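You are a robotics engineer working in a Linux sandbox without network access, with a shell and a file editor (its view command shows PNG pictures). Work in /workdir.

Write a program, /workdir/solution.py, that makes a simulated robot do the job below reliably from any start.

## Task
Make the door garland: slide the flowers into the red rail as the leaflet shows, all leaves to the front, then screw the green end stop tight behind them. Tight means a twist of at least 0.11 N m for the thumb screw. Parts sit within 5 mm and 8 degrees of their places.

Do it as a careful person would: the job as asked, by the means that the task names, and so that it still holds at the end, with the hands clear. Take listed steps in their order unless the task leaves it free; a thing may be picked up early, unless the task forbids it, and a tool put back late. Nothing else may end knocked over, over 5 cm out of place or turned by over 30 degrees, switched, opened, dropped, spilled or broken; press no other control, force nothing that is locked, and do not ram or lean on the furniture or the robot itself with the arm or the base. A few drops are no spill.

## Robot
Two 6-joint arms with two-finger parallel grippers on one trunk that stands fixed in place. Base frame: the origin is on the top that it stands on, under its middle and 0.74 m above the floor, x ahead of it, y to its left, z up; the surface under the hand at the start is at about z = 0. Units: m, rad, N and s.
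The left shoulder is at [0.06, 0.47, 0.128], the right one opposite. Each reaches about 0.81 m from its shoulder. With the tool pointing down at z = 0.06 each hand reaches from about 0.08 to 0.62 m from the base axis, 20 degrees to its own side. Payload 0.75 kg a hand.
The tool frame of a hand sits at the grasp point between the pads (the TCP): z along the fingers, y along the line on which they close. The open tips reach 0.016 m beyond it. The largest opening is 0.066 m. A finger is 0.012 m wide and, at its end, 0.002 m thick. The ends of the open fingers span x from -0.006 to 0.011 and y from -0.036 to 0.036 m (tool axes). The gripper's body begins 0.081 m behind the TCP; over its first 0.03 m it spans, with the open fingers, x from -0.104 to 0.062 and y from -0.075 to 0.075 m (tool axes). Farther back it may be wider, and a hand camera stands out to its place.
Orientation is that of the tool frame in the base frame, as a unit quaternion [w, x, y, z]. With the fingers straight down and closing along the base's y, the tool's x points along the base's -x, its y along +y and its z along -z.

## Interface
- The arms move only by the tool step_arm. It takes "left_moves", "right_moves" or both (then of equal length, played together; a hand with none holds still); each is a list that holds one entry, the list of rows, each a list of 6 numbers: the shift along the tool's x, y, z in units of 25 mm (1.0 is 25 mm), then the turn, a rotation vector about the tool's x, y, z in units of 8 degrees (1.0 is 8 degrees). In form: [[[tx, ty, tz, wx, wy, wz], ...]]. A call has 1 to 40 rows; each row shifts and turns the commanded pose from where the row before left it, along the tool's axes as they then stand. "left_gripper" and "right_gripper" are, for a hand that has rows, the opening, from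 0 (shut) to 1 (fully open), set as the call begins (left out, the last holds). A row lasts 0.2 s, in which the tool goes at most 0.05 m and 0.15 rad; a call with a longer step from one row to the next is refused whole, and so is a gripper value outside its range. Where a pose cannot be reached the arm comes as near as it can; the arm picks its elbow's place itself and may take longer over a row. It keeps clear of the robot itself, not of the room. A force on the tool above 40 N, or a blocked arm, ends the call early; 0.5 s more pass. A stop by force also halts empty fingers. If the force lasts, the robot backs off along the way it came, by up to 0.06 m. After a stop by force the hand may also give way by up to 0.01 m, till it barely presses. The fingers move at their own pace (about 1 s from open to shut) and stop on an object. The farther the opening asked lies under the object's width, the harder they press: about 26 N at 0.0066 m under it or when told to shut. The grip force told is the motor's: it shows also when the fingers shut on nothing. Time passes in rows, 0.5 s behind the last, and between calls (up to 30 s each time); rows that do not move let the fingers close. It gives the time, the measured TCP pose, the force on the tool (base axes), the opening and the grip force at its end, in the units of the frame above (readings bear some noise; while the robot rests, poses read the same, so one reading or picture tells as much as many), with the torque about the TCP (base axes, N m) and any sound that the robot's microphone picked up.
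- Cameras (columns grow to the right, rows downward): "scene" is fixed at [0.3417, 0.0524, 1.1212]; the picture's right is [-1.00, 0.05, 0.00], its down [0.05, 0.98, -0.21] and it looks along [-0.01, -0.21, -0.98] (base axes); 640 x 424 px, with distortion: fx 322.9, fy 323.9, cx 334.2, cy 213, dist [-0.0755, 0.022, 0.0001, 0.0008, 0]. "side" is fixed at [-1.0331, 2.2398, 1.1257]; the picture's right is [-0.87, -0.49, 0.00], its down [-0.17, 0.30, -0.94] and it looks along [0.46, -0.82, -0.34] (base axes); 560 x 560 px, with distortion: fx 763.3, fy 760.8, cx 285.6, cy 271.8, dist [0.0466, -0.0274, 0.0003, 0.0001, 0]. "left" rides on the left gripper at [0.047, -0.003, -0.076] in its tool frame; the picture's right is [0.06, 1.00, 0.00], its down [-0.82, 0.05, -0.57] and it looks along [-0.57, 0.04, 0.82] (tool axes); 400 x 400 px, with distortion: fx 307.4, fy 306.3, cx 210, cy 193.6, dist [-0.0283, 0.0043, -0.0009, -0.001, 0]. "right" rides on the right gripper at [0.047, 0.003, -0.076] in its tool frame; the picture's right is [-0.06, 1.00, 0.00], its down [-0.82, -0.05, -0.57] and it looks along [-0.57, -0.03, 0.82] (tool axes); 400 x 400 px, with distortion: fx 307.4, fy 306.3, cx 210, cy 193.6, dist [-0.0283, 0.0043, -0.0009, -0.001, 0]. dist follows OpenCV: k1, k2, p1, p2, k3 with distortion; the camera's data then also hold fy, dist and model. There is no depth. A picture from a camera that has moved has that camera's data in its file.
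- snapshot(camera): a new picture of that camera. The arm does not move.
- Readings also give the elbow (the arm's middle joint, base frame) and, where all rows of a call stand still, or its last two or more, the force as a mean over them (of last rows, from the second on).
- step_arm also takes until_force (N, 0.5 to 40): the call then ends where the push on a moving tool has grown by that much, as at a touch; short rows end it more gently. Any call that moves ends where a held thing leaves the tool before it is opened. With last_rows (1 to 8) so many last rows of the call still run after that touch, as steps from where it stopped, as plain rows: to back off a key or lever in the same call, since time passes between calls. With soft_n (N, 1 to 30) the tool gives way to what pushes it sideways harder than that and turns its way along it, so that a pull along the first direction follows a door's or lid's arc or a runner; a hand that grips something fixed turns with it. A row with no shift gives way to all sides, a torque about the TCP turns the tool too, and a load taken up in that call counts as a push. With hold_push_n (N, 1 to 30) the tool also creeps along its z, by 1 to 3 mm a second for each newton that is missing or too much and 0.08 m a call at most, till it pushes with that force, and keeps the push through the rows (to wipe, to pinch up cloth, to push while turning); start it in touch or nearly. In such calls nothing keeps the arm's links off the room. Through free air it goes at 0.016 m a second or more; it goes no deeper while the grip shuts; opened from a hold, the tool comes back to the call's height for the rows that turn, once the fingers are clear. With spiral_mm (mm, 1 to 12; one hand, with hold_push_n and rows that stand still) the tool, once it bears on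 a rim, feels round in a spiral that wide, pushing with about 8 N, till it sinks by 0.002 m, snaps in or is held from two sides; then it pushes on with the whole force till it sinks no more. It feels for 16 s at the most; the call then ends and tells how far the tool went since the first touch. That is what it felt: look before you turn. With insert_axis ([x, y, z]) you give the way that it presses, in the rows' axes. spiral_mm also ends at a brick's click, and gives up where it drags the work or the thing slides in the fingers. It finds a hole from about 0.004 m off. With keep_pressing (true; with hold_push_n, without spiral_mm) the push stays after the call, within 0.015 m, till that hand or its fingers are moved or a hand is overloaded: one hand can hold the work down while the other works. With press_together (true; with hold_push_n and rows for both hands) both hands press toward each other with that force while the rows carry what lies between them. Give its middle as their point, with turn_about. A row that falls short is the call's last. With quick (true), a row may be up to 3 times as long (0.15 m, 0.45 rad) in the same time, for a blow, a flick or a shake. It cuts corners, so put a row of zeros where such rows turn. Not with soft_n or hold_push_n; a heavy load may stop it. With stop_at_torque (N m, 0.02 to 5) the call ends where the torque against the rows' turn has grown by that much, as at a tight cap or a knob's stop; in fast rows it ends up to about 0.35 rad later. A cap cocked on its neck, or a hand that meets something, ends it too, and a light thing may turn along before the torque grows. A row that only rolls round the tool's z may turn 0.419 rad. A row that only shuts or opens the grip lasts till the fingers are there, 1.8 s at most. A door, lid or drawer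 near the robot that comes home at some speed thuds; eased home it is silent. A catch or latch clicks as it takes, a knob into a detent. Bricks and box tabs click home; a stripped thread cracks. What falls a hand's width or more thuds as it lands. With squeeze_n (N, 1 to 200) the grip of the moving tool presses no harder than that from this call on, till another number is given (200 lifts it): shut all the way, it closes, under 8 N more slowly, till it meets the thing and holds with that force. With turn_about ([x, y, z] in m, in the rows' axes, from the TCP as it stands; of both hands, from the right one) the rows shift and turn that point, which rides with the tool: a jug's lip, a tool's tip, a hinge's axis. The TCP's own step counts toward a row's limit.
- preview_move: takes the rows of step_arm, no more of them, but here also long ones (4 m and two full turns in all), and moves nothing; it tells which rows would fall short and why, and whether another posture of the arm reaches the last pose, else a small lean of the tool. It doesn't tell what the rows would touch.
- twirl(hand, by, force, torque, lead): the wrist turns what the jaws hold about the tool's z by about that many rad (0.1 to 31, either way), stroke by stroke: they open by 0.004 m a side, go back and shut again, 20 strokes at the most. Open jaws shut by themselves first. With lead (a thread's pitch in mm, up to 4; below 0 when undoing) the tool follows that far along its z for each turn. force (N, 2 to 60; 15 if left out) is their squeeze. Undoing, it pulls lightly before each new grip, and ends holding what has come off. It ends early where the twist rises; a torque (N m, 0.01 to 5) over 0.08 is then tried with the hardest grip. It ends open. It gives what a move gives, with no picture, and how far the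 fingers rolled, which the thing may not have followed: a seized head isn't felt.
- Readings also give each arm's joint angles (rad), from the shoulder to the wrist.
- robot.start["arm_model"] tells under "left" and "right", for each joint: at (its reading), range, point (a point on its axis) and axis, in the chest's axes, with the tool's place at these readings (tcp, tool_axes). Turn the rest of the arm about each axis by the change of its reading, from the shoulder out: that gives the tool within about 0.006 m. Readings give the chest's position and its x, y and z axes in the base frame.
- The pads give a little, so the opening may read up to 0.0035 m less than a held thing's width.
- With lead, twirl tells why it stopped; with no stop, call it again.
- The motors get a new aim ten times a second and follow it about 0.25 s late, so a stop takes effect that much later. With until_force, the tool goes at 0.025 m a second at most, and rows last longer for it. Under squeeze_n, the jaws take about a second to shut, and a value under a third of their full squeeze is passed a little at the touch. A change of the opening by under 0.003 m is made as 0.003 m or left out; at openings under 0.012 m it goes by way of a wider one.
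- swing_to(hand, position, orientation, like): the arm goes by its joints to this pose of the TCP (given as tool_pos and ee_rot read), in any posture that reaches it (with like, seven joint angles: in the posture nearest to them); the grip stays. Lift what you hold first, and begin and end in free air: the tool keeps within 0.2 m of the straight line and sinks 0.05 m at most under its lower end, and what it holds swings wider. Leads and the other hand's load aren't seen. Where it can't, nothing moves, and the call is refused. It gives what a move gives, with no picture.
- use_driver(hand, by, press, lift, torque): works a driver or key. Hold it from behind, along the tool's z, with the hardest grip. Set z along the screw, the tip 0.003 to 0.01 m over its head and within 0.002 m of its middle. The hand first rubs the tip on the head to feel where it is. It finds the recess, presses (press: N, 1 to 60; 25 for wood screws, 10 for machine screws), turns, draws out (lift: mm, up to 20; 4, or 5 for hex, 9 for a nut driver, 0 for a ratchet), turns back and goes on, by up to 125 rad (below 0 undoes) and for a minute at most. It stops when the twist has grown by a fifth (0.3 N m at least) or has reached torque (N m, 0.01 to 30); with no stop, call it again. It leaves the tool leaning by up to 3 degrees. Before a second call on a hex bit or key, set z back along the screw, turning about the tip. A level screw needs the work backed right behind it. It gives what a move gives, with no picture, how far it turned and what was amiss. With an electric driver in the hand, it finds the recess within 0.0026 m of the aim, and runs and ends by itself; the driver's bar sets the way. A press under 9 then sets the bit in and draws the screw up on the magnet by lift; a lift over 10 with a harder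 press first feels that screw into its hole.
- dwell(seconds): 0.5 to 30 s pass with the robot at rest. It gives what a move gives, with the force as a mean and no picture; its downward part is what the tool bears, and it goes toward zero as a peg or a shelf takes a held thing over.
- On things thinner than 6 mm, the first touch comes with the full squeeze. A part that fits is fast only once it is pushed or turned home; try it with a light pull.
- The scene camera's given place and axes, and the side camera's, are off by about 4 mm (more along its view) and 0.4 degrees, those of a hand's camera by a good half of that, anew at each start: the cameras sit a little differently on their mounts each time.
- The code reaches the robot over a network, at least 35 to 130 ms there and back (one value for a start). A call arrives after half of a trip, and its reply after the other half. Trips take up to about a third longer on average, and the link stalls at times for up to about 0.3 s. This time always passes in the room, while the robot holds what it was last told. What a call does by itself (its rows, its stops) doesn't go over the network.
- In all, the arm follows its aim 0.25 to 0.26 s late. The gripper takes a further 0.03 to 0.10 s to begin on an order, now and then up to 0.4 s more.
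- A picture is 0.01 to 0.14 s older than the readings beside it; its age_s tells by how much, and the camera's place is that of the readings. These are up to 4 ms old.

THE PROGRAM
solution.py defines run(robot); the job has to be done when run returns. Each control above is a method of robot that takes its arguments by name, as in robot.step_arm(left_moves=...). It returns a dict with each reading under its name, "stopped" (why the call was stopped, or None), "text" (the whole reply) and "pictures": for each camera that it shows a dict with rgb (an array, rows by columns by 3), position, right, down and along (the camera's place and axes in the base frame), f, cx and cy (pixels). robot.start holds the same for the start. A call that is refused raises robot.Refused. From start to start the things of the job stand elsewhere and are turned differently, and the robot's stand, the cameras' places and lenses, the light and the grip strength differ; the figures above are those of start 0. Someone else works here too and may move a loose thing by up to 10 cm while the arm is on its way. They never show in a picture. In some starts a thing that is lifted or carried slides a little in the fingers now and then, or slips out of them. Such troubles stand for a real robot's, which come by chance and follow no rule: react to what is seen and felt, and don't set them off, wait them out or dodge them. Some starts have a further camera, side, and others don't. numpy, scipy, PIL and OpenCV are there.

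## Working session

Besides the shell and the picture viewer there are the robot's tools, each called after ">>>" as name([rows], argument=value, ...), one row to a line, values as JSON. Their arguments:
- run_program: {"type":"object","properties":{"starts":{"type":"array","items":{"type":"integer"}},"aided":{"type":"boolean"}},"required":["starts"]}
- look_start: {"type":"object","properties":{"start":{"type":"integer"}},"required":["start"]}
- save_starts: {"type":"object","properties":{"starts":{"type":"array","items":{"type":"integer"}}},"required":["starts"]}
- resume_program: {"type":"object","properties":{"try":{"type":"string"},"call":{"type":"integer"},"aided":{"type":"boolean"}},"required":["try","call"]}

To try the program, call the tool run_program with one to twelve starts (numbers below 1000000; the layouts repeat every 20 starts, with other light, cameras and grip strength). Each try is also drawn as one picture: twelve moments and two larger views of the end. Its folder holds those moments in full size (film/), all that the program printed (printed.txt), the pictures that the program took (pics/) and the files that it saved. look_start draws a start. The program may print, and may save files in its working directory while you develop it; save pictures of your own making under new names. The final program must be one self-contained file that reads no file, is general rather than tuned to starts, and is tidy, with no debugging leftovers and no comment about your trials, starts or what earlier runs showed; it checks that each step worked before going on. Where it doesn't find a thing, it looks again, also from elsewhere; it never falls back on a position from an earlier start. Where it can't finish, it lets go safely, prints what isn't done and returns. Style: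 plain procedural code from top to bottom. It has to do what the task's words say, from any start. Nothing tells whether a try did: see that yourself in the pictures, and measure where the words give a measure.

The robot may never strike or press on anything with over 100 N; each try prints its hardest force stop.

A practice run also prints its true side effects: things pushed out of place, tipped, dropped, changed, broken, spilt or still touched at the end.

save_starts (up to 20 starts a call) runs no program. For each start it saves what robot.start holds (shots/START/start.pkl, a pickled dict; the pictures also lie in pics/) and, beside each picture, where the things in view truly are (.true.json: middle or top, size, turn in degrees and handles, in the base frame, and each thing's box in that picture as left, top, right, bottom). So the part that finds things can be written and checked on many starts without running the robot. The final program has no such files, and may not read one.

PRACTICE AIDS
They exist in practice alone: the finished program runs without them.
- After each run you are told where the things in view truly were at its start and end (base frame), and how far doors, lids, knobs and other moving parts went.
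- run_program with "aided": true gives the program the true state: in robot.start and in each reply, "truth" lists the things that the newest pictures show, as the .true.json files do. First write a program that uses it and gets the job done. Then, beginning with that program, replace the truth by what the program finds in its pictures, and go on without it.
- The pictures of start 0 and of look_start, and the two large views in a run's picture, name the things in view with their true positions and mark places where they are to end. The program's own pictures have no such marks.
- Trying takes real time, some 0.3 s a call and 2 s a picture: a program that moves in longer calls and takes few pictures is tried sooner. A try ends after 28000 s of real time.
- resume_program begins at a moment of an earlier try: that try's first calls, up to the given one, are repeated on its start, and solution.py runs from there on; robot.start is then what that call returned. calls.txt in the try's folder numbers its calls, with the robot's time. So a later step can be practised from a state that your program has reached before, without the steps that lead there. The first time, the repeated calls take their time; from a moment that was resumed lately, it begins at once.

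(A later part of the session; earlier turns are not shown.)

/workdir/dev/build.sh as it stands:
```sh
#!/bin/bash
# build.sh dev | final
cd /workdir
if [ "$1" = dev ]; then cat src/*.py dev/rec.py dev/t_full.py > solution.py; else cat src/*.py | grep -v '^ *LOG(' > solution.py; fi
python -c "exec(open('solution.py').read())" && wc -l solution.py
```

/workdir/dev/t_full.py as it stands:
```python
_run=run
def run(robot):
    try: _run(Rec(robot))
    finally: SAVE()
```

View /workdir/v/m.png

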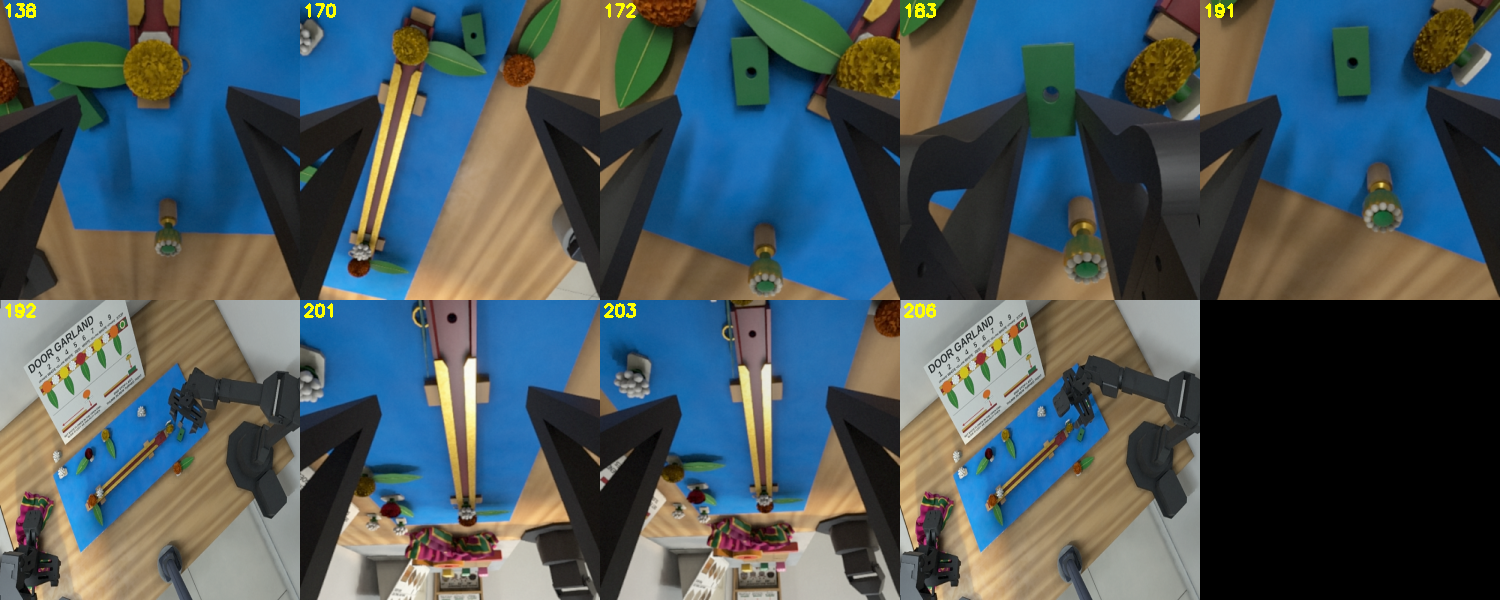

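```bash
cd /workdir && dev/build.sh final && awk 'length>120' solution.py | wc -l && sed -n 1,520p solution.py
```

```text
1958 solution.py
0
"""Makes the door garland: nine flowers into the rail, then the end stop and its screw."""
import contextlib
import functools
import math

import cv2
import numpy as np
from scipy.spatial import ConvexHull
from scipy.spatial.transform import Rotation

# ---------------------------------------------------------------- frames

X, Y, Z = np.eye(3)
MM = 0.001
DEG = math.pi / 180


def turn(vector):
    """Rotation matrix of a rotation vector."""
    return cv2.Rodrigues(np.asarray(vector, float))[0]


def turn_of(matrix):
    """Rotation vector of a rotation matrix."""
    return Rotation.from_matrix(matrix).as_rotvec()


def frame(position=(0, 0, 0), axes=None):
    pose = np.eye(4)
    pose[:3, 3] = position
    if axes is not None:
        pose[:3, :3] = axes
    return pose


def inverse(pose):
    return frame(-pose[:3, :3].T @ pose[:3, 3], pose[:3, :3].T)


def apply(pose, points):
    return np.asarray(points, float) @ pose[:3, :3].T + pose[:3, 3]


def shifted(pose, shift):
    return frame(pose[:3, 3] + shift, pose[:3, :3])


def backed(pose, distance):
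    """A tool's pose drawn back along its fingers."""
    return shifted(pose, -distance * pose[:3, 2])


def at_height(pose, z):
    return shifted(pose, (z - pose[2, 3]) * Z)


def unit(vector):
    return np.asarray(vector, float) / max(np.linalg.norm(vector), 1e-12)


def wrap(angle):
    return (angle + math.pi) % (2 * math.pi) - math.pi


def heading(vector):
    return math.atan2(vector[1], vector[0])


def angle_between(a, b):
    return math.acos(np.clip(unit(a) @ unit(b), -1, 1))


def tilt_of(pose):
    return angle_between(pose[:3, 2], Z)


def shortest_turn(a, b):
    """Rotation vector that takes direction a to direction b."""
    return unit(np.cross(a, b)) * angle_between(a, b)


def nudged(pose, step, pivot):
    """A pose shifted and turned about one of its own points; the step is in the outer frame."""
    point = apply(pose, pivot)
    spin = turn(step[3:])
    return frame(point + step[:3] + spin @ (pose[:3, 3] - point), spin @ pose[:3, :3])


def step_between(pose, other, pivot):
    return np.r_[apply(other, pivot) - apply(pose, pivot), turn_of(other[:3, :3] @ pose[:3, :3].T)]


def down(yaw, pitch=0.0):
    """Tool axes with the fingers down and the camera looking along yaw.
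    A positive pitch raises the camera's side of the hand."""
    return turn(yaw * Z) @ turn(pitch * Y) @ np.diag([-1.0, 1.0, -1.0])


# ---------------------------------------------------------------- arm

HANDS = ("left", "right")
SIDE = {"left": 1, "right": -1}
UPPER_ARM = np.array([0.05955, 0.0, 0.3])
FOREARM, HAND_LENGTH = 0.3, 0.2
JOINT_LOW = np.array([-3.0, -1.75, 0.42, -2.95, 0.25, -2.98])
JOINT_HIGH = np.array([3.0, 1.18, 3.0, 2.95, 2.15, 2.98])
FULL_OPENING = 0.066

S = {}  # what is known of the robot and the room during a run


def shoulder(hand):
    return S["shoulder"][hand]


def forward(hand, q):
    axes = turn(q[0] * Z) @ turn(q[1] * Y)
    place = shoulder(hand) + axes @ UPPER_ARM
    axes = axes @ turn(q[2] * Y)
    place = place + FOREARM * axes[:, 2]
    axes = axes @ turn(q[3] * Z) @ turn(q[4] * Y) @ turn(q[5] * Z)
    return frame(place + HAND_LENGTH * axes[:, 2], axes)


def joints_for(hand, pose):
    wrist = pose[:3, 3] - HAND_LENGTH * pose[:3, 2] - shoulder(hand)
    upper = np.linalg.norm(UPPER_ARM)
    crank = math.atan2(UPPER_ARM[0], UPPER_ARM[2])
    bend = math.acos(np.clip((wrist @ wrist - upper ** 2 - FOREARM ** 2) / (2 * upper * FOREARM), -1, 1))
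    waist = heading(wrist)
    lift = (math.atan2(math.hypot(wrist[0], wrist[1]), wrist[2]) - crank
            - math.atan2(FOREARM * math.sin(bend), upper + FOREARM * math.cos(bend)))
    rest = (turn(waist * Z) @ turn((lift + bend + crank) * Y)).T @ pose[:3, :3]
    return np.array([waist, lift, bend + crank, math.atan2(rest[1, 2], rest[0, 2]),
                     math.acos(np.clip(rest[2, 2], -1, 1)), math.atan2(rest[2, 1], -rest[2, 0])])


def give(q, errors):
    """How far the joints truly stand from their readings: a fixed part and one that grows with the arm's reach."""
    forearm = math.sin(q[1] + q[2])
    return errors[:6] + [0, errors[18] * (math.sin(q[1] + 0.2) + forearm - 1.2), errors[19] * (forearm - 0.9), 0, 0, 0]


def tool_at(hand, q, errors):
    return nudged(np.eye(4), errors[6:12], shoulder(hand)) @ forward(hand, q + give(q, errors))


def readings_for(hand, pose):
    """The joint readings at which the tool truly has this pose."""
    errors = S["errors"][hand]
    q = joints_for(hand, inverse(nudged(np.eye(4), errors[6:12], shoulder(hand))) @ pose)
    return q - give(q, errors)


def can_reach(hand, pose, margin=0.04):
    q = readings_for(hand, pose)
    return (q > JOINT_LOW + margin).all() and (q < JOINT_HIGH - margin).all()


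def note(reply):
    S["reply"] = reply
    return reply


def read_pose(hand):
    w, x, y, z = S["reply"][hand + "_ee_rot"]
    return frame(S["reply"][hand + "_tool_pos"], Rotation.from_quat([x, y, z, w]).as_matrix())


def read_joints(hand):
    return joints_for(hand, read_pose(hand))


def tool(hand):
    return tool_at(hand, read_joints(hand), S["errors"][hand])


def opening(hand):
    return S["reply"][hand + "_gripper_width"]


def lead(hand, q, way):
    """How far each joint's aim has to lie ahead of it while it moves the given way (+1 or -1)."""
    pose = forward(hand, q)
    reach = np.linalg.norm((pose[:3, 3] - 0.14 * pose[:3, 2] - shoulder(hand))[:2])
    sag = np.array([0, -0.048 * reach, -0.010, 0, 0.003, 0])
    friction = np.array([0.003, 0.006 + 0.034 * reach, 0.010, 0.003, 0.004, 0.003])
    return sag + way * friction * S["friction"][hand]


def lean_and_yaw(hand, pose):
    """An orientation as a lean from straight down and a yaw within the wrist's range."""
    lean = shortest_turn(-Z, pose[:3, 2])
    yaw = heading(-(turn(-lean) @ pose[:3, 0]))
    q = joints_for(hand, pose)
    middle = q[0] - q[5] - 0.5 * q[3]
    return lean, middle + wrap(yaw - middle)


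def straight_path(hand, start, end, speed):
    (lean0, yaw0), (lean1, yaw1) = lean_and_yaw(hand, start), lean_and_yaw(hand, end)
    shift = end[:3, 3] - start[:3, 3]
    swing = np.linalg.norm(lean1 - lean0) + abs(yaw1 - yaw0)
    count = 1 + int(max(np.linalg.norm(shift) / (0.2 * speed), swing / min(0.105, speed)))
    return [frame(start[:3, 3] + t * shift, turn(lean0 + t * (lean1 - lean0)) @ down(yaw0 + t * (yaw1 - yaw0)))
            for t in np.arange(1, count + 1) / count]


def send_aims(hand, aims, rest=1, **options):
    """Plays a list of joint aims as rows; returns why it was stopped, or None."""
    rows, before = [], forward(hand, S["aim"][hand])
    for q in aims:
        after = forward(hand, q)
        step = inverse(before) @ after
        swing = turn_of(step[:3, :3])
        parts = 1 + int(max(np.linalg.norm(step[:3, 3]) / 0.048, np.linalg.norm(swing) / 0.145))
        for k in range(parts):
            shift = turn(-swing * k / parts) @ step[:3, 3] / parts
            rows.append([*(shift / 0.025), *(swing / parts / (8 * DEG))])
        before = after
    rows += [[0.0] * 6] * rest
    if aims:
        S["aim"][hand] = np.array(aims[-1])
    robot = S["robot"]
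    for first in range(0, len(rows), 40):
        moves = {hand + "_moves": [rows[first:first + 40]]}
        reply = note(robot.step_arm(**moves, **S["order"].pop(hand, {}), **options))
        stopped = reply["stopped"]
        if not stopped and "out of reach" in reply["text"]:
            stopped = "out of reach"
            with contextlib.suppress(robot.Refused):  # a swing to where the tool is brings the command back to it
                note(robot.swing_to(hand=hand, position=reply[hand + "_tool_pos"], orientation=reply[hand + "_ee_rot"]))
        if stopped:
            S["aim"][hand] = read_joints(hand)
            S["way"][hand] = np.zeros(6)
            return stopped
    return None


def follow(hand, joint_path, touching=False, **options):
    """Moves through joint angles, with the aims set ahead by what friction and sag take."""
    at, old_way = read_joints(hand), S["way"][hand]
    way, stretch, aim, aims = old_way.copy(), np.zeros(6), S["aim"][hand].copy(), []
    for q in joint_path:
        moves = np.abs(q - at) > 0.0004
        new_way = np.where(moves, np.sign(q - at), way)
        stretch = np.where(new_way == way, stretch, 0) + np.where(moves, np.abs(q - at), 0)
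        way, at = new_way, np.where(moves, q, at)
        aim = np.where(moves, q + lead(hand, q, way), aim)
        aims.append(aim)
    stopped = send_aims(hand, aims, **options)
    if stopped:
        return stopped
    S["way"][hand] = way
    if not touching:
        q = read_joints(hand)
        short = (at - q) * way
        span = np.abs(lead(hand, q, 1) - lead(hand, q, -1))
        reversed_ = (way * old_way < 0) & (stretch > 0.004) & (stretch < 0.25)
        change = np.where(reversed_, np.clip(0.25 * short / span, -0.1, 0.1), 0)
        S["friction"][hand] = np.clip(S["friction"][hand] * (1 + change), 0.5, 1.7)
        slid = (stretch > 0.0015) & (short < 0.8 * stretch)
        S["aim"][hand] = np.where(slid, q + lead(hand, q, way), S["aim"][hand])
    return None


def move(hand, poses, speed=0.16, **options):
    """Moves the tool in straight lines through poses."""
    path, at = [], tool(hand)
    for pose in poses:
        path += straight_path(hand, at, pose, speed)
        at = pose
    return follow(hand, [readings_for(hand, pose) for pose in path], **options)


def settle(hand, pose, point=(0, 0, 0), within=0.0005, tries=5, slack=None):
    """Corrects in small steps till a point of the tool is in place; along the direction slack it matters little.
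    Each joint that moves lands a little off, the shoulder and the elbow most when turned back, so few are used."""
    scale, turned_back = np.diag([1, 1, 0.6, 0.06, 0.06, 0.06]), np.array([0, 1, 1, 0, 0, 0])
    if slack is not None:
        scale[:3, :3] = np.eye(3) - 0.85 * np.outer(slack, slack)
        scale[3:, 3:], turned_back = 0.04 * np.eye(3), 4 * turned_back
    for _ in range(tries):
        here, q, way = tool(hand), read_joints(hand), S["way"][hand]
        miss = scale @ step_between(here, pose, point)
        if np.linalg.norm(miss[:3]) < within and np.linalg.norm(miss[3:]) < 3 * within:
            break
        slopes = scale @ np.column_stack([step_between(here, tool_at(hand, q + 1e-5 * axis, S["errors"][hand]), point)
                                          for axis in np.eye(6)]) / 1e-5

        def likely_miss(step):
            scatter = 0.002 * (step != 0) * (1 + (step * way < 0) * turned_back)
            return np.sum((miss - slopes @ step) ** 2) + np.sum((slopes * scatter) ** 2)

        step = min((used * np.linalg.lstsq(slopes * used, miss, rcond=None)[0]
                    for used in map(np.array, np.ndindex((2,) * 6)) if used[:5].any()), key=likely_miss)
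        if follow(hand, [q + step]):
            break
        stuck = (np.abs(step) > 0.0004) & ((read_joints(hand) - q) * step < 0.3 * step ** 2)
        S["aim"][hand] -= stuck * (0.3 * step + 0.08 * np.sign(step) * (lead(hand, q, 1) - lead(hand, q, -1)))
    return step_between(tool(hand), pose, point)


def set_grip(hand, width, rest=1, **options):
    """Sets the fingers' opening; without rest, they only begin to move with the arm's next move."""
    S["order"][hand] = {hand + "_gripper": min(1.0, width / FULL_OPENING), **options}
    return send_aims(hand, [], rest=rest)


def start_arms(robot):
    S.clear()
    S.update(robot=robot, reply=robot.start, shoulder={}, aim={}, way={}, friction={}, errors={}, order={})
    for hand in HANDS:
        S["shoulder"][hand] = np.add(robot.start["chest position"], robot.start["arm_model"][hand]["point"][1])
        S["friction"][hand] = np.ones(6)
        S["errors"][hand] = np.zeros(20)
        S["way"][hand] = np.zeros(6)
        q = read_joints(hand)
        S["aim"][hand] = q + lead(hand, q, 0)


# ---------------------------------------------------------------- colours

BLUE, WOOD, GREEN, WHITE, DARK, RED, ORANGE, YELLOW, GOLD, ROSE = range(10)
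ANY = -1

# How each paint looks: weight, then the middle and the spread of (warmth, greenness, log brightness).
SHADES = [
    (BLUE, 0.6, -0.53, -0.01, 5.5, 0.032, 0.021, 0.27),
    (BLUE, 0.8, -0.51, -0.01, 5.6, 0.034, 0.021, 0.23),
    (WOOD, 0.6, 0.23, 0.00, 5.8, 0.035, 0.015, 0.24),
    (WOOD, 0.8, 0.26, 0.00, 5.6, 0.025, 0.015, 0.29),
    (GREEN, 0.3, -0.26, 0.40, 4.5, 0.082, 0.159, 0.36),
    (GREEN, 0.4, -0.06, 0.44, 5.1, 0.028, 0.062, 0.25),
    (GREEN, 0.5, 0.02, 0.38, 5.5, 0.048, 0.084, 0.26),
    (GREEN, 0.7, 0.04, 0.61, 5.1, 0.026, 0.061, 0.25),
    (GREEN, 0.2, 0.01, 0.20, 5.0, 0.030, 0.040, 0.25),
    (WHITE, 0.9, 0.04, 0.01, 6.0, 0.024, 0.015, 0.34),
    (WHITE, 0.4, 0.08, 0.03, 5.3, 0.029, 0.019, 0.34),
    (DARK, 0.6, -0.03, -0.04, 4.4, 0.054, 0.024, 0.30),
    (DARK, 0.8, 0.05, -0.01, 4.4, 0.050, 0.022, 0.36),
    (DARK, 0.2, 0.05, 0.40, 3.7, 0.070, 0.130, 0.22),
    (RED, 0.2, 0.07, -0.39, 4.4, 0.099, 0.056, 0.40),
    (RED, 0.4, 0.15, -0.14, 5.5, 0.035, 0.040, 0.27),
    (RED, 0.4, 0.26, -0.25, 5.2, 0.038, 0.037, 0.33),
    (RED, 0.5, 0.36, -0.35, 5.0, 0.036, 0.037, 0.31),
    (RED, 0.6, 0.44, -0.43, 4.8, 0.038, 0.040, 0.37),
    (ORANGE, 0.8, 0.62, -0.22, 4.9, 0.039, 0.033, 0.26),
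    (ORANGE, 0.6, 0.64, -0.31, 4.4, 0.040, 0.048, 0.30),
    (YELLOW, 1.0, 0.52, 0.16, 5.0, 0.031, 0.036, 0.34),
    (GOLD, 0.3, 0.04, 0.05, 6.6, 0.050, 0.040, 0.16),
    (GOLD, 0.2, 0.13, 0.19, 5.0, 0.118, 0.063, 0.23),
    (GOLD, 0.3, 0.22, 0.17, 6.4, 0.061, 0.034, 0.18),
    (GOLD, 0.4, 0.36, 0.15, 6.1, 0.031, 0.029, 0.21),
    (GOLD, 0.8, 0.40, 0.13, 5.7, 0.026, 0.018, 0.25),
    (GOLD, 0.3, 0.46, 0.08, 4.9, 0.040, 0.030, 0.30),
    (ROSE, 0.6, 0.49, -0.51, 3.5, 0.083, 0.071, 0.32),
    (ROSE, 0.8, 0.64, -0.66, 4.1, 0.043, 0.043, 0.31),
]
WOOD_COLOUR = np.array([1.0, 0.72, 0.43])


def shade_of(rgb):
    red, green, blue = cv2.split(rgb)
    total = red + green + blue + 12
    return (red - blue) / total, (2 * green - red - blue) / total, np.log(total)


def white_balance(camera, rgb):
    """Gains that take a camera's colour cast out, judged by the table's wood in its pictures so far."""
    warmth, greenness, brightness = shade_of(rgb)
    wood = rgb[(np.abs(warmth - 0.26) < 0.11) & (np.abs(greenness) < 0.06) & (brightness > 4.8)]
    seen = S["wood"].setdefault(camera, [])
    if len(wood) > 6000:
        seen.append(np.median(wood / wood[:, :1], axis=0))
    gains = WOOD_COLOUR / np.median(seen, axis=0) if seen else np.ones(3)
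    return np.clip(gains / gains.mean(), 0.8, 1.2).astype(np.float32)


def paint_chances(rgb):
    """For each pixel and paint, how well the colour suits it: 1 for the likeliest paint."""
    shade = shade_of(rgb)
    chances = np.zeros((10,) + rgb.shape[:2], np.float32)
    for paint, weight, *numbers in SHADES:
        middles, spreads = numbers[:3], numbers[3:]
        off = 1 + sum(((values - middle) / spread) ** 2 for values, middle, spread in zip(shade, middles, spreads)) / 7
        chances[paint] = np.maximum(chances[paint], (weight / math.prod(spreads)) ** 0.6 / (off * off * off))
    return chances / chances.max(0)


# ---------------------------------------------------------------- shapes, in millimetres, made of convex parts

def part(paint, points, traced=True):
    points = np.asarray(points, float) * MM
    middle = (points.min(0) + points.max(0)) / 2
    return {"paint": paint, "points": points, "traced": traced, "middle": middle,
            "planes": np.unique(np.round(ConvexHull(points).equations, 6), axis=0).astype(np.float32),
            "radius": np.linalg.norm(points - middle, axis=1).max()}


def prism(paint, plan, low, high, traced=True):
    return part(paint, [(x, y, z) for z in (low, high) for x, y in plan], traced)


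def oblong(xs, ys):
    return [(x, y) for x in xs for y in ys]


def topped(paint, plan, low, high, side=ANY):
    """A prism of which only the top face has a dependable colour."""
    return [prism(paint, plan, high - 0.2, high), prism(side, plan, low, high - 0.2, traced=False)]


def turned(paint, profile, sides=16, at=(0, 0), traced=True):
    ring = np.arange(sides) * 2 * math.pi / sides
    points = [(at[0] + r * math.cos(a), at[1] + r * math.sin(a), z) for r, z in profile for a in ring]
    return part(paint, points, traced)


def rail_parts():
    """The origin lies on the board under the screw hole; y runs to the closed end."""
    parts = topped(RED, oblong((-15, 15), (-21, 369.5)), 0, 6, RED)
    parts += topped(RED, oblong((-10, 10), (364, 369.5)), 6, 13, RED)
    parts.append(turned(DARK, [(2.75, 5.9), (2.75, 6.05)]))
    for s in (-1, 1):
        parts += topped(RED, oblong((12 * s, 15 * s), (-21, 25.2)), 6, 11.1, RED)
        lip = [(15.1 * s, 25.2), (9 * s, 25.2), (5.5 * s, 32.2), (5.5 * s, 364), (15.1 * s, 364)]
        parts += topped(GOLD, lip, 11, 13.1)
        parts.append(prism(ANY, oblong((10.5 * s, 15 * s), (25.2, 369.5)), 6, 11, traced=False))
    return parts


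def board_parts():
    """The board and the blocks that hold the rail, in the rail's frame."""
    parts = topped(BLUE, oblong((-94.8, 165.2), (-196, 464)), -12, 0)
    for ys in ((-32.9, -21.8), (370.2, 381.3)):
        parts += topped(WOOD, oblong((-12, 12), ys), 0, 5.1)
    for s in (-1, 1):
        for ys in ((52.4, 76.3), (297.4, 321.3)):
            parts += topped(WOOD, oblong((15.7 * s, 27.1 * s), ys), 0, 7.1)
    return parts


def finger_parts(width, margin=0):
    parts = []
    for s in (-1, 1):
        inner, more = width / MM / 2 - margin, 2 * margin
        tip = [(x, s * (inner + y), 16.1 + margin) for x in (-1.6 - margin, 8.4 + margin) for y in (0, 2 + more)]
        root = [(x, s * (inner + y), -55) for x in (-27.2 - margin, 22.1 + margin) for y in (7.1, 34.7 + more)]
        parts.append(part(DARK, tip + root))
    return parts


def slider_parts(paint):
    """The origin lies under the middle of the foot; y runs along the foot and the leaf points to -x."""
    foot = [(a * x, b * y) for a in (-1, 1) for b in (-1, 1) for x, y in ((10, 15), (7, 19))]
    parts = [prism(WHITE, foot, 0, 3.2), turned(GREEN, [(4.1, 3.2), (4.1, 11)], 8),
             turned(GREEN, [(8.5, 11), (8.5, 12.2)], 12)]
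    if paint == WHITE:
        buds = turned(WHITE, [(8, 17.5), (13.2, 20.5), (14.2, 23.5), (12, 27), (7.5, 30.3), (2, 32)])
        return parts + [turned(GREEN, [(3, 12.2), (7, 17.5)], 8), {**buds, "trust": 0.25}]
    leaf = [(-x, s * w, 11.9 - x / 64 + z) for s in (-1, 1) for z in (-0.3, 0.3) for x, w in
            ((6, 4.5), (14, 9.4), (25, 13.2), (38, 14.7), (51, 13.4), (64, 9.7), (74, 5.5), (83, 0.2))]
    radii = (7, 14.4, 16.5, 17.9, 15.2, 7) if paint == ROSE else (11, 17.2, 18, 16.7, 12.9, 6)
    head = turned(paint, list(zip(radii, (13, 16.5, 21.5, 26, 30.5, 34))), 20)
    return parts + [part(GREEN, leaf), {**head, "trust": 0.4 if paint == ROSE else 1.0}]


def squashed(parts, across, share):
    """A soft thing's parts as the fingers squeeze them along a direction."""
    scale = np.eye(3) - (1 - share) * np.outer(across, across)
    return [{**piece, **part(piece["paint"], piece["points"] @ scale / MM, piece["traced"])} for piece in parts]


def stop_parts():
    return [prism(GREEN, oblong((-9.9, 9.9), (-19, 19)), 0, 15), turned(DARK, [(3.2, 14.9), (3.2, 15.05)])]


def screw_parts():
    """The origin lies at the tip."""
    parts = [turned(GOLD, [(r, low), (r, high)]) for r, low, high in
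             ((2.2, 0, 18), (6.9, 18, 20.4), (4.4, 20.4, 34.2), (12.2, 34.2, 46.3))]
    return parts + [{**turned(WHITE, [(11.6, 46.3), (10.6, 48.7)]), "trust": 0.4}, turned(GREEN, [(7, 48.6), (4, 49)])]


RAIL_PARTS, BOARD_PARTS = rail_parts(), board_parts()


# ---------------------------------------------------------------- fitting models to pictures

CHANCE = np.random.default_rng(0)


def given_pose(picture):
    axes = np.column_stack([picture["right"], picture["down"], picture["along"]])
    return frame(picture["position"], Rotation.from_matrix(axes).as_matrix())


def develop(camera, picture):
    """A picture with the lens distortion taken out, the chance of each paint at each pixel,
    and how plainly a pixel lies within one paint rather than in the blur between two."""
    lens = np.array([[picture["f"], 0, picture["cx"]], [0, picture.get("fy", picture["f"]), picture["cy"]], [0, 0, 1]])
    size = picture["rgb"].shape[1::-1]
    maps = cv2.initUndistortRectifyMap(lens, np.asarray(picture.get("dist", np.zeros(5)), float), None, lens,
                                       size, cv2.CV_32FC1)
    rgb = cv2.remap(picture["rgb"].astype(np.float32), *maps, cv2.INTER_CUBIC, borderMode=cv2.BORDER_REPLICATE)
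    rgb = cv2.GaussianBlur(np.clip(rgb, 0, 255), (0, 0), 0.7)
    rgb *= white_balance(camera, rgb)
    given, paints = given_pose(picture), paint_chances(rgb)
    plain = np.max([cv2.erode(chance, np.ones((3, 3))) for chance in paints], axis=0)
    return {"rgb": rgb, "paints": paints, "plain": plain, "focal": np.diag(lens)[:2], "centre": lens[:2, 2],
            "size": np.array(size), "given": given, "pose": given, "hiders": []}


def pixels_of(view, points):
    """Pixels of points in the camera's frame."""
    return points[..., :2] / np.maximum(points[..., 2:], 1e-4) * view["focal"] + view["centre"]


def rays_of(view, pixels):
```

```bash
cd /workdir && sed -n 520,1010p solution.py
```

```text
def rays_of(view, pixels):
    pixels = np.asarray(pixels, float)
    return np.concatenate([(pixels - view["centre"]) / view["focal"], np.ones(pixels.shape[:-1] + (1,))], -1)


def seen_at(view, points):
    return pixels_of(view, apply(inverse(view["pose"]), points))


def on_level(view, pixels, z):
    """Where the rays of some pixels meet a level plane."""
    rays, eye = rays_of(view, pixels) @ view["pose"][:3, :3].T, view["pose"][:3, 3]
    return eye + rays * (z - eye[2]) / np.minimum(rays[..., 2:], -1e-3)


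def sample(image, pixels):
    pixels = pixels.astype(np.float32)
    return cv2.remap(image, pixels[..., 0], pixels[..., 1], cv2.INTER_LINEAR, borderMode=cv2.BORDER_REPLICATE)


def first_hit(parts, pose, rays):
    """Depth and number of the first part that each ray meets (-1 for none); pose is in the camera's frame."""
    back = np.linalg.inv(pose)
    eye, ways = back[:3, 3], (rays @ back[:3, :3].T).astype(np.float32)
    lengths = (ways ** 2).sum(1)
    depth, which = np.full(len(rays), np.inf), np.full(len(rays), -1)
    for number, piece in enumerate(parts):
        to_middle = piece["middle"] - eye
        near = np.flatnonzero(to_middle @ to_middle - (ways @ to_middle) ** 2 / lengths < piece["radius"] ** 2)
        if not len(near):
            continue
        slope = piece["planes"][:, :3] @ ways[near].T
        slope[slope == 0] = 1e-9
        meet = -(piece["planes"][:, :3] @ eye + piece["planes"][:, 3]).astype(np.float32)[:, None] / slope
        enter, leave = np.where(slope < 0, meet, 0).max(0), np.where(slope > 0, meet, np.inf).min(0)
        hit = (enter < leave) & (enter < depth[near])
        depth[near[hit]], which[near[hit]] = enter[hit], number
    return depth, which


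def hidden(view, rays, depth, others=()):
    """Which rays are blocked, nearer than depth, by the fingers or by other things given in the camera's frame."""
    blocked = np.zeros(len(rays), bool)
    for parts, pose in [*view["hiders"], *others]:
        blocked |= first_hit(parts, pose, rays)[0] < depth
    return blocked


def outline(view, parts, pose, spacing, inset, others=()):
    """Points on a model's visible borders between paints: model points, normals, parts and outer paints."""
    points, normals, numbers = [], [], []
    for number, piece in enumerate(parts):
        if not piece["traced"]:
            continue
        corners = piece["points"]
        depth = apply(pose, corners)[:, 2] - 0.02
        if depth.max() <= 0:
            continue
        if depth.min() < 0:
            front, rear = corners[depth > 0], corners[depth <= 0]
            share = (depth[depth > 0][:, None] / (depth[depth > 0][:, None] - depth[depth <= 0]))[..., None]
            corners = np.vstack([front, (front[:, None] + share * (rear - front[:, None])).reshape(-1, 3)])
        seen = apply(pose, corners)
        pixels = pixels_of(view, seen)
        if (pixels.max(0) < 0).any() or (pixels.min(0) > view["size"]).any():
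            continue
        a = cv2.convexHull(pixels.astype(np.float32), returnPoints=False)[:, 0]
        b = np.roll(a, -1)
        sides = pixels[b] - pixels[a]
        lengths = np.linalg.norm(sides, axis=1)
        ends = np.cumsum(lengths)
        marks = np.arange(spacing / 2, ends[-1], spacing)
        side = np.searchsorted(ends, marks)
        share = 1 - (ends[side] - marks) / lengths[side]
        a, b = a[side], b[side]
        share = share * seen[a, 2] / (share * seen[a, 2] + (1 - share) * seen[b, 2])
        points.append(corners[a] + share[:, None] * (corners[b] - corners[a]))
        normals.append(sides[side][:, ::-1] * [1, -1] / lengths[side, None])
        numbers.append(np.full(len(side), number))
    if not points:
        return np.zeros((0, 3)), np.zeros((0, 2)), np.zeros(0, int), np.zeros(0, int)
    points, normals, numbers = np.vstack(points), np.vstack(normals), np.concatenate(numbers)
    pixels = pixels_of(view, apply(pose, points))
    keep = ((pixels > 3) & (pixels < view["size"] - 4)).all(1)
    points, normals, numbers, pixels = points[keep], normals[keep], numbers[keep], pixels[keep]
    rays = rays_of(view, np.vstack([pixels + k * normals for k in (-inset, -0.3, 0.3, inset)]))
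    depth = np.tile(apply(pose, points)[:, 2], 4)
    paint = np.array([piece["paint"] for piece in parts] + [ANY])
    hit = first_hit(parts, pose, rays)[1].reshape(4, -1)
    inner, outer = paint[hit[1]], paint[hit[2]]
    keep = (hit[1] == numbers) & (inner != outer) & (paint[hit[0]] == inner) & (paint[hit[3]] != inner)
    outer = np.where(paint[hit[3]] == outer, outer, ANY)
    keep &= ~hidden(view, rays, depth + 0.004, others).reshape(4, -1).any(0)
    return points[keep], normals[keep], numbers[keep], outer[keep]


def find_edges(view, pixels, normals, inner, outer, reach, inset):
    """Along each normal, the offset of the best border between the two paints, and how good it is."""
    steps = np.arange(-reach - inset, reach + inset + 0.1, 0.5)
    gap = int(round(2 * inset))
    line = pixels[:, None] + steps[:, None] * normals[:, None]
    along = normals[:, None, ::-1] * [1, -1]
    colours = sum(sample(view["rgb"], line + k * along) for k in (-1, 0, 1)) / 3
    cells = np.clip(np.round(line).astype(int), 0, view["size"] - 1)
    rows = np.arange(len(pixels))
    is_inner = view["paints"][inner[:, None], cells[..., 1], cells[..., 0]]
    is_outer = view["paints"][outer[:, None], cells[..., 1], cells[..., 0]]
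    is_outer = np.where(outer[:, None] == ANY, 1 - is_inner, is_outer)
    suits = np.sqrt(np.clip(is_inner[:, :-2 * gap] * is_outer[:, 2 * gap:], 0, 1))
    change = np.linalg.norm(colours[:, gap + 1:1 - gap] - colours[:, gap - 1:-1 - gap], axis=2)
    offsets = steps[gap:-gap]
    peak = np.zeros(change.shape, bool)
    peak[:, 1:-1] = (change[:, 1:-1] >= change[:, :-2]) & (change[:, 1:-1] > change[:, 2:])
    merit = peak * suits * change / (change + 6)
    best = np.clip((merit * (1 - 0.5 * (offsets / reach) ** 2)).argmax(1), 1, len(offsets) - 2)
    left, middle, right = (change[rows, best + k] for k in (-1, 0, 1))
    fine = np.clip(0.5 * (left - right) / np.minimum(left - 2 * middle + right, -1e-6), -1, 1)
    return offsets[best] + 0.5 * fine, merit[rows, best]


def edge_terms(view, parts, pose, pivot, reach, spacing, others):
    """For a model at a pose in the room, one row for each point of its outline: how far each of the six
    ways to move shifts the point, where the edge was found, how clearly, and how far the shape is trusted."""
    back = inverse(view["pose"])
    in_camera = back @ pose
    inset = 2.5 if np.linalg.norm(apply(in_camera, parts[0]["middle"])) < 0.17 else 1.5
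    others = [(other, back @ place) for other, place in others]
    points, normals, numbers, outer = outline(view, parts, in_camera, spacing, inset, others)
    if len(points) < 3:
        return np.zeros((0, 9))
    inner, trust = np.array([(piece["paint"], piece.get("trust", 1.0)) for piece in parts])[numbers].T
    seen = apply(in_camera, points)
    offsets, merits = find_edges(view, pixels_of(view, seen), normals, inner.astype(int), outer, reach, inset)
    across = normals * view["focal"] / seen[:, 2:]
    pull = np.column_stack([across, -(across * seen[:, :2]).sum(1) / seen[:, 2]]) @ back[:3, :3]
    return np.column_stack([pull, np.cross(apply(pose, points) - apply(pose, pivot), pull), offsets, merits, trust])


def fit(views, parts, guess, spread, pivot=(0, 0, 0), reaches=(10, 7, 5, 3, 3), spacing=4, others=(), prior=None):
    """Refines a pose on the edges in some pictures. spread tells how far it may lie from the prior (or the guess):
    three shifts and three turns in the room's axes, or their information matrix. Returns the pose, the share
    of its edges that were found, and the information matrix of what they tell."""
    pose, prior = guess, guess if prior is None else prior
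    firmness = np.diag(np.asarray(spread, float) ** -2.0) if np.ndim(spread) == 1 else spread
    found, told = 0.0, np.zeros((6, 6))
    for reach in reaches:
        terms = np.vstack([edge_terms(view, parts, pose, pivot, reach, spacing, others) for view in views])
        if len(terms) < 6:
            return pose, 0.0, np.zeros((6, 6))
        slopes, (offsets, merits, trust) = terms[:, :6], terms[:, 6:].T
        to_prior, step = step_between(pose, prior, pivot), np.zeros(6)
        for width in (0.6, 0.4, 0.25, 0.25):
            miss = (offsets - slopes @ step) / np.maximum(width * reach, 0.8 / trust)
            weights = trust ** 2 * merits * (merits > 0.08) / (1 + miss ** 2) ** 2 * spacing / 8
            told = slopes.T @ (slopes * weights[:, None])
            step = np.linalg.solve(told + firmness, slopes.T @ (weights * offsets) + firmness @ to_prior)
        pose = nudged(pose, step, pivot)
        found = np.average((merits > 0.15) & (np.abs(offsets - slopes @ step) < 1.5 / trust), weights=trust)
    return pose, found, told


def drawn(view, parts, pose, step=1):
    """A model's paints in a window of a picture (ANY where it is not), and that window as two slices.
    The parts are drawn in the order of their height in the model, those nearest to the camera last."""
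    in_camera = inverse(view["pose"]) @ pose
    eye = inverse(in_camera)[2, 3]
    shapes = []
    for piece in sorted(parts, key=lambda piece: -abs(eye - piece["middle"][2])):
        seen = apply(in_camera, piece["points"])
        if seen[:, 2].min() > 0.01:
            shapes.append((piece["paint"], cv2.convexHull(pixels_of(view, seen).astype(np.float32))[:, 0]))
    corners = np.vstack([shape for _, shape in shapes] or [np.zeros((1, 2))])
    low, high = (np.clip(bound, 0, view["size"]).astype(int) for bound in (corners.min(0), corners.max(0) + 2))
    paints = np.full(-((low - high) // step)[::-1], ANY, np.int8)
    for paint, shape in shapes if paints.size else []:
        cv2.fillConvexPoly(paints, np.round((shape - low) * 16 / step).astype(np.int32), int(paint), shift=4)
    return paints, (slice(low[1], high[1], step), slice(low[0], high[0], step))


def overlap(views, parts, pose):
    """How much of a model's area has the right colour, less how much has a wrong one, and all the area
    that could be judged. Both are in square millimetres, summed over the pictures."""
    gain = area = 0.0
    for view in views:
        scale = np.linalg.norm(pose[:3, 3] - view["pose"][:3, 3]) / view["focal"][0] / MM
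        step = max(1, int(1.2 / scale))
        paints, window = drawn(view, parts, pose, step)
        shown = (paints != ANY) & view["free"][window]
        chances = view["paints"][(slice(None),) + window][(paints[shown], *np.nonzero(shown))]
        right, wrong = chances.sum(), ((1 - chances) * (0.2 + 0.8 * view["plain"][window][shown])).sum()
        gain += (right - wrong) * (scale * step) ** 2
        area += (right + wrong) * (scale * step) ** 2
    return gain, area


def search(views, parts, groups, spread, pivot, rounds, laid):
    """Starts from the best poses of each group and tries others near them, in ever smaller steps.
    laid brings a pose to rest on the ground."""
    def ranked(entries):
        return sorted(entries, key=lambda entry: -entry[0])

    best = [entry for group in groups
            for entry in ranked((overlap(views, parts, pose)[0], pose) for pose in group)[:1 + 3 // len(groups)]]
    for number in range(rounds):
        for place, (gain, pose) in enumerate(best):
            for _ in range(12):
                trial = laid(nudged(pose, CHANCE.normal(size=6) * spread * 0.8 ** number, pivot))
                trial_gain = overlap(views, parts, trial)[0]
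                if trial_gain > gain:
                    gain, pose = trial_gain, trial
            best[place] = gain, pose
        best = ranked(best)[:max(1, int(0.75 * len(best)))]
    return best[0][1]


# ---------------------------------------------------------------- looking, and learning the arms' errors

# Expected size of each arm's errors: joints, base shift and turn, camera shift and turn, give under its own weight.
ERROR_SPREAD = np.array([.015, .012, .012, .03, .035, .04, .011, .011, .002, .003, .005, .008,
                         .0025, .0025, .0025, .005, .005, .005, .003, .003])


def mount_of(hand, errors):
    return nudged(S["mount"][hand], errors[12:18], np.zeros(3))


def camera_at(hand, q, errors):
    """The hand's camera in the room, or (without joint readings) in the tool's frame."""
    return mount_of(hand, errors) if q is None else tool_at(hand, q, errors) @ mount_of(hand, errors)


def camera_slopes(hand, q):
    errors = S["errors"][hand]
    here = camera_at(hand, q, errors)
    return np.column_stack([step_between(here, camera_at(hand, q, errors + 1e-5 * way), np.zeros(3))
                            for way in np.eye(20)]) / 1e-5


def learn_errors(hand):
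    """Weighs all sightings of the board and of the fingers against each other."""
    sightings = S["sightings"][hand]
    for _ in range(3):
        errors = S["errors"][hand]
        firmness, pull = np.diag(ERROR_SPREAD ** -2.0), -errors * ERROR_SPREAD ** -2.0
        for q, camera, told, slopes in sightings:
            miss = step_between(camera_at(hand, q, errors), camera, np.zeros(3))
            weight = 1.0 if len(sightings) < 5 else 1 / (1 + miss @ told @ miss / 20)
            firmness += weight * slopes.T @ told @ slopes
            pull += weight * slopes.T @ told @ miss
        S["errors"][hand] = errors + np.linalg.solve(firmness, pull)
    S["doubt"][hand] = np.linalg.inv(firmness)


def sight(hand, view, q, parts, place, others=()):
    """Fits a model whose place is known to a picture and keeps what that tells of the camera's pose."""
    view["pose"] = camera_at(hand, q, S["errors"][hand])
    slopes = camera_slopes(hand, q)
    floor = np.diag([0.0002] * 3 + [0.001] * 3) ** 2
    doubt = slopes @ S["doubt"][hand] @ slopes.T + 4 * floor
    eye = apply(inverse(place), view["pose"][:3, 3])
    blur = 310 * math.sqrt(np.trace(doubt[3:, 3:]) + np.trace(doubt[:3, :3]) / 0.1 ** 2)
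    reaches = [reach for reach in (32, 24, 17, 12, 8) if reach < 2 * blur] + [5, 3, 3]
    pose, found, told = fit([view], parts, place, np.linalg.inv(doubt), eye, reaches, 5, others)
    if found > 0.5:
        told = told @ np.linalg.inv(np.eye(6) + floor @ told)
        S["sightings"][hand].append((q, place @ inverse(pose) @ view["pose"], told, slopes))
        learn_errors(hand)
    return found


def placed_models(things):
    return [(KINDS[thing["kind"]]["parts"], thing["pose"]) for thing in things]


def load_in(view):
    """What the hand holds as it takes a picture: a list of one thing, or an empty one."""
    return [{"kind": S["held"]["kind"], "pose": view["tool"] @ S["held"]["hold"]}] if S["held"] else []


def look(hand):
    """Takes a picture with a hand's camera and places it in the room."""
    view = develop(hand, S["robot"].snapshot(camera=hand)["pictures"][hand])
    q = joints_for(hand, view["given"] @ inverse(S["mount"][hand]))
    view["hiders"] = [(finger_parts(opening(hand), margin=2), inverse(mount_of(hand, S["errors"][hand])))]
    view["tool"] = tool_at(hand, q, S["errors"][hand])
    sight(hand, view, q, BOARD_PARTS + RAIL_PARTS, S["board"], placed_models(S["loose"] + S["fixed"] + load_in(view)))
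    view["pose"] = camera_at(hand, q, S["errors"][hand])
    view["tool"] = tool_at(hand, q, S["errors"][hand])
    return view


def overview():
    return develop("scene", S["robot"].snapshot(camera="scene")["pictures"]["scene"])


def forget_sightings():
    S.update(sightings={hand: [] for hand in HANDS}, doubt={hand: np.diag(ERROR_SPREAD ** 2) for hand in HANDS})


def start_cameras():
    pictures = S["robot"].start["pictures"]
    S.update(mount={hand: inverse(read_pose(hand)) @ given_pose(pictures[hand]) for hand in HANDS}, wood={})
    forget_sightings()


# ---------------------------------------------------------------- keeping clear

def wire(parts, spacing):
    """Points along the edges of some parts."""
    points = []
    for corners in (piece["points"] for piece in parts):
        faces = ConvexHull(corners).simplices
        for a, b in np.unique(np.sort(np.vstack([faces[:, :2], faces[:, 1:], faces[:, ::2]])), axis=0):
            points.append(np.linspace(corners[a], corners[b], 2 + int(math.dist(corners[a], corners[b]) / spacing)))
    points = np.vstack(points)
    return points[np.unique(np.round(points / (0.5 * spacing)), axis=0, return_index=True)[1]]


def solid(parts, spacing):
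    """A model for judging distances: its edges as points, and planes that touch each part from all sides."""
    ways = np.array([unit(np.subtract(way, 1)) for way in np.ndindex(3, 3, 3) if way != (1, 1, 1)])
    touching = [np.column_stack([ways, -(piece["points"] @ ways.T).max(0)]) for piece in parts]
    parts = [{**piece, "bounds": np.vstack([piece["planes"], planes])} for piece, planes in zip(parts, touching)]
    return {"parts": parts, "wire": wire(parts, spacing)}


def distance_to(parts, points):
    """How near some points come to a model (negative inside it), up to 0.03 m."""
    least = 0.03
    for piece in parts:
        near = points[((points - piece["middle"]) ** 2).sum(1) < (piece["radius"] + 0.03) ** 2]
        if len(near):
            least = min(least, (near @ piece["bounds"][:, :3].T + piece["bounds"][:, 3]).max(1).min())
    return least


def gap_between(a, pose_a, b, pose_b):
    a_in_b = inverse(pose_b) @ pose_a
    return min(distance_to(b["parts"], apply(a_in_b, a["wire"])),
               distance_to(a["parts"], apply(inverse(a_in_b), b["wire"])))


TENT = solid([part(WHITE, [(x, y, z) for y in (-210, 210) for x, z in ((-97, 0), (97, 0), (0, 265))])], 0.015)
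WIDE_TENT = [part(WHITE, [(x, y, z) for y in (-217, 217) for x, z in ((-104, 0), (104, 0), (0, 280))])]
KINDS = {kind: {**solid(parts, 0.006), "name": name, "middle": middle * MM * Z} for kind, name, parts, middle in (
    (ORANGE, "orange marigold", slider_parts(ORANGE), 22),
    (YELLOW, "yellow marigold", slider_parts(YELLOW), 22),
    (ROSE, "rose", slider_parts(ROSE), 23),
    (GOLD, "thumb screw", screw_parts(), 35),
    (GREEN, "end stop", stop_parts(), 10),
    (WHITE, "jasmine", slider_parts(WHITE), 19))}  # each kind of thing goes by its main paint
BODY = solid([prism(DARK, oblong((-104, 64), (-75, 75)), -135, -81), prism(DARK, oblong((25, 66), (-25, 25)), -90, -70),
              prism(DARK, oblong((-45, 45), (-45, 45)), -240, -135)], 0.02)
MAST = solid([turned(DARK, [(52, 0), (52, 45)]), turned(DARK, [(28, 45), (28, 250)])], 0.02)
PLINTH = solid([turned(DARK, [(111, 0), (111, 76)]), turned(DARK, [(55, 76), (55, 140)])], 0.05)
POST = (15.1, -146.1)  # the screw's wooden holder, in the rail's frame
POST_SHAPE = solid([turned(WOOD, [(9.1, 0), (9.1, 22.1)], at=POST)], 0.004)
FIELD_CORNER, FIELD_CELL, FIELD_SIZE = np.array([0.0, -0.65]), 0.005, np.array([140, 240])  # the map of clutter


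@functools.cache
def fingers_at(millimetres):
    return solid(finger_parts(millimetres * MM), 0.004)


def height_over(points):
    """How near some points come to the table, the board, the rail or other people's things."""
    cells = np.clip(np.round((points[:, :2] - FIELD_CORNER) / FIELD_CELL).astype(int), 0, FIELD_SIZE - 1)
    return (points[:, 2] - np.maximum(ground(points), S["clutter"][cells[:, 1], cells[:, 0]])).min()


def plinth_of(hand):
    return frame((shoulder(hand) + S["errors"][hand][6:9]) * [1, 1, 0])


def room_from_furniture(pose):
    """The open hand's distance from the leaflet, the camera's mast and the arms' own plinths."""
    points = apply(pose, np.vstack([BODY["wire"], fingers_at(66)["wire"]]))
    return min(gap_between(BODY, pose, TENT, S["leaflet"]), gap_between(fingers_at(66), pose, TENT, S["leaflet"]),
               gap_between(BODY, pose, MAST, np.eye(4)) + 0.005,
               *(distance_to(PLINTH["parts"], points - plinth_of(hand)[:3, 3]) for hand in HANDS))


def room_from_things(shape, pose, things):
    near = [thing for thing in things if math.dist(thing["pose"][:3, 3], pose[:3, 3]) < 0.26]
    shapes = [(KINDS[thing["kind"]], thing["pose"]) for thing in near] + [(POST_SHAPE, S["board"])]
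    return min(gap_between(shape, pose, other, place) for other, place in shapes)


def room_for_hand(pose, width, things):
    """The hand's room at a pose, up to 0.008 m. It counts the less, the farther from the finger tips it is."""
    fingers = fingers_at(round(width / MM))
    body = apply(pose, BODY["wire"])
    room = min(0.008, height_over(apply(pose, fingers["wire"])), height_over(body) / 2 - 0.001)
    if room > 0:
        room = min(room, room_from_furniture(pose) / 3 - 0.001, room_from_things(fingers, pose, things))
    if room > 0 and body[:, 2].min() < 0.085:
        room = min(room, room_from_things(BODY, pose, things) / 2)
    return room


# ---------------------------------------------------------------- finding the board, the leaflet and the loose things

ORDER = [ORANGE, WHITE, YELLOW, WHITE, ROSE, WHITE, YELLOW, WHITE, ORANGE]  # as the leaflet shows
STEPS = ORDER + [GREEN, GOLD]
BOARD_TOP, RAIL_FLOOR, STOP_HEIGHT = 0.012, 0.006, 0.015
FOOT_LENGTH, LAST_PLACE = 0.038, 0.345


def fit_board(view, guess):
    return fit([view], BOARD_PARTS[:2], guess, [0.02, 0.02, 1e-5, 1e-5, 1e-5, 0.05], reaches=(6, 4, 3, 3, 3))[:2]


def find_board(view):
    """The rail's frame from the fixed camera, or None."""
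    blue = cv2.morphologyEx((view["paints"][BLUE] > 0.9).astype(np.uint8), cv2.MORPH_OPEN, np.ones((3, 3)))
    points = on_level(view, np.argwhere(blue)[:, ::-1], BOARD_TOP)[:, :2]
    points = points[(np.abs(points - [0.35, 0.0]) < [0.3, 0.5]).all(1)]
    if len(points) < 2000:
        return None
    middle, sides, angle = cv2.minAreaRect(points.astype(np.float32))
    fits = []
    for half_turns in (0, 1):
        yaw = (angle + 90 * (sides[0] > sides[1]) + 180 * half_turns) * DEG
        guess = frame([*middle, BOARD_TOP], turn(yaw * Z)) @ frame(-BOARD_PARTS[0]["middle"] * [1, 1, 0])
        fits.append(fit_board(view, guess))
    view["free"] = np.ones(blue.shape, bool)
    pose, found = max(fits, key=lambda entry: overlap([view], RAIL_PARTS, entry[0])[0])
    return pose if found > 0.5 else None


def find_leaflet(view):
    """The leaflet's frame from the fixed camera: there is paper just inside its front's border and none outside."""
    paper = cv2.morphologyEx((view["paints"][WHITE] > 0.5).astype(np.float32), cv2.MORPH_CLOSE, np.ones((5, 5)))
    paper = cv2.GaussianBlur(paper, (0, 0), 1)
    along, up = np.linspace(-0.19, 0.19, 16), np.linspace(0.01, 0.11, 8)
    inside = [(-0.09, y, 0.02) for y in along] + [(-0.097 + 0.366 * z, y, z) for y in (-0.2, 0.2) for z in up]
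    outside = [(-0.106, y, 0.0) for y in along] + [(-0.1 + 0.366 * z, y, z) for y in (-0.222, 0.222) for z in up]
    places = np.array([(x, y, 0) for x in np.arange(0.48, 0.72, 0.005) for y in np.arange(-0.2, 0.2, 0.005)])

    def contrast(yaw):
        within, beyond = (sample(paper, seen_at(view, places[:, None] + points @ turn(yaw * Z).T)).mean(1)
                          for points in (np.array(inside), np.array(outside)))
        return (within - beyond).max(), frame(places[(within - beyond).argmax()], turn(yaw * Z))

    pose = max((contrast(yaw) for yaw in np.arange(-20, 21, 2) * DEG), key=lambda entry: entry[0])[1]
    return fit([view], TENT["parts"], pose, [0.005, 0.005, 1e-5, 1e-5, 1e-5, 0.03], reaches=(3, 2, 2))[0]


def ground(points, slope=0.01):
    """The height of what lies under some points: table, board or rail. Steps are eased over slope millimetres."""
    x, y, _ = apply(inverse(S["board"]), points).T / MM

    def within(left, right, near, far):
        return np.clip(np.minimum(np.minimum(x - left, right - x), np.minimum(y - near, far - y)) / slope, 0, 1)

    return (BOARD_TOP * within(-94.8, 165.2, -196, 464) + 0.012 * within(-15, 15, -21, 369)
            - 0.006 * within(-12, 12, -21, 25))


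def set_down(kind, pose):
    points = apply(pose, KINDS[kind]["wire"])
    return shifted(pose, (ground(points, 7) - points[:, 2]).max() * Z)


def mask_out(view, parts, pose):
    paints, window = drawn(view, [{**piece, "paint": 0} for piece in parts], pose)
    view["free"][window] &= paints == ANY


def free_pixels(view, known, depth=math.inf):
    """Marks the pixels that are not taken up by things already known or, up to a depth, by the robot or the leaflet."""
    if "open" not in view:
        columns, rows = np.meshgrid(np.arange(0.5, view["size"][0], 2), np.arange(0.5, view["size"][1], 2))
        rays = rays_of(view, np.column_stack([columns.ravel(), rows.ravel()]))
        furniture = [(WIDE_TENT, S["leaflet"]), (MAST["parts"], np.eye(4))]
        furniture += [(PLINTH["parts"], plinth_of(hand)) for hand in HANDS]
        blocked = hidden(view, rays, depth, [(parts, inverse(view["pose"]) @ place) for parts, place in furniture])
        view["open"] = ~blocked.reshape(rows.shape).repeat(2, 0).repeat(2, 1)
    view["free"] = view["open"].copy()
    for thing in known:
        mask_out(view, KINDS[thing["kind"]]["parts"], thing["pose"])


def share_map(views, paint, points, radius):
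    """How much of a paint the pictures show around each point, and how many of them show the point at all."""
    total, count = np.zeros(points.shape[:-1]), np.zeros(points.shape[:-1])
    for view in views:
        seen = apply(inverse(view["pose"]), points)
        pixels = pixels_of(view, seen)
        inside = ((pixels > 0) & (pixels < view["size"] - 1)).all(-1) & (seen[..., 2] > 0.03)
```

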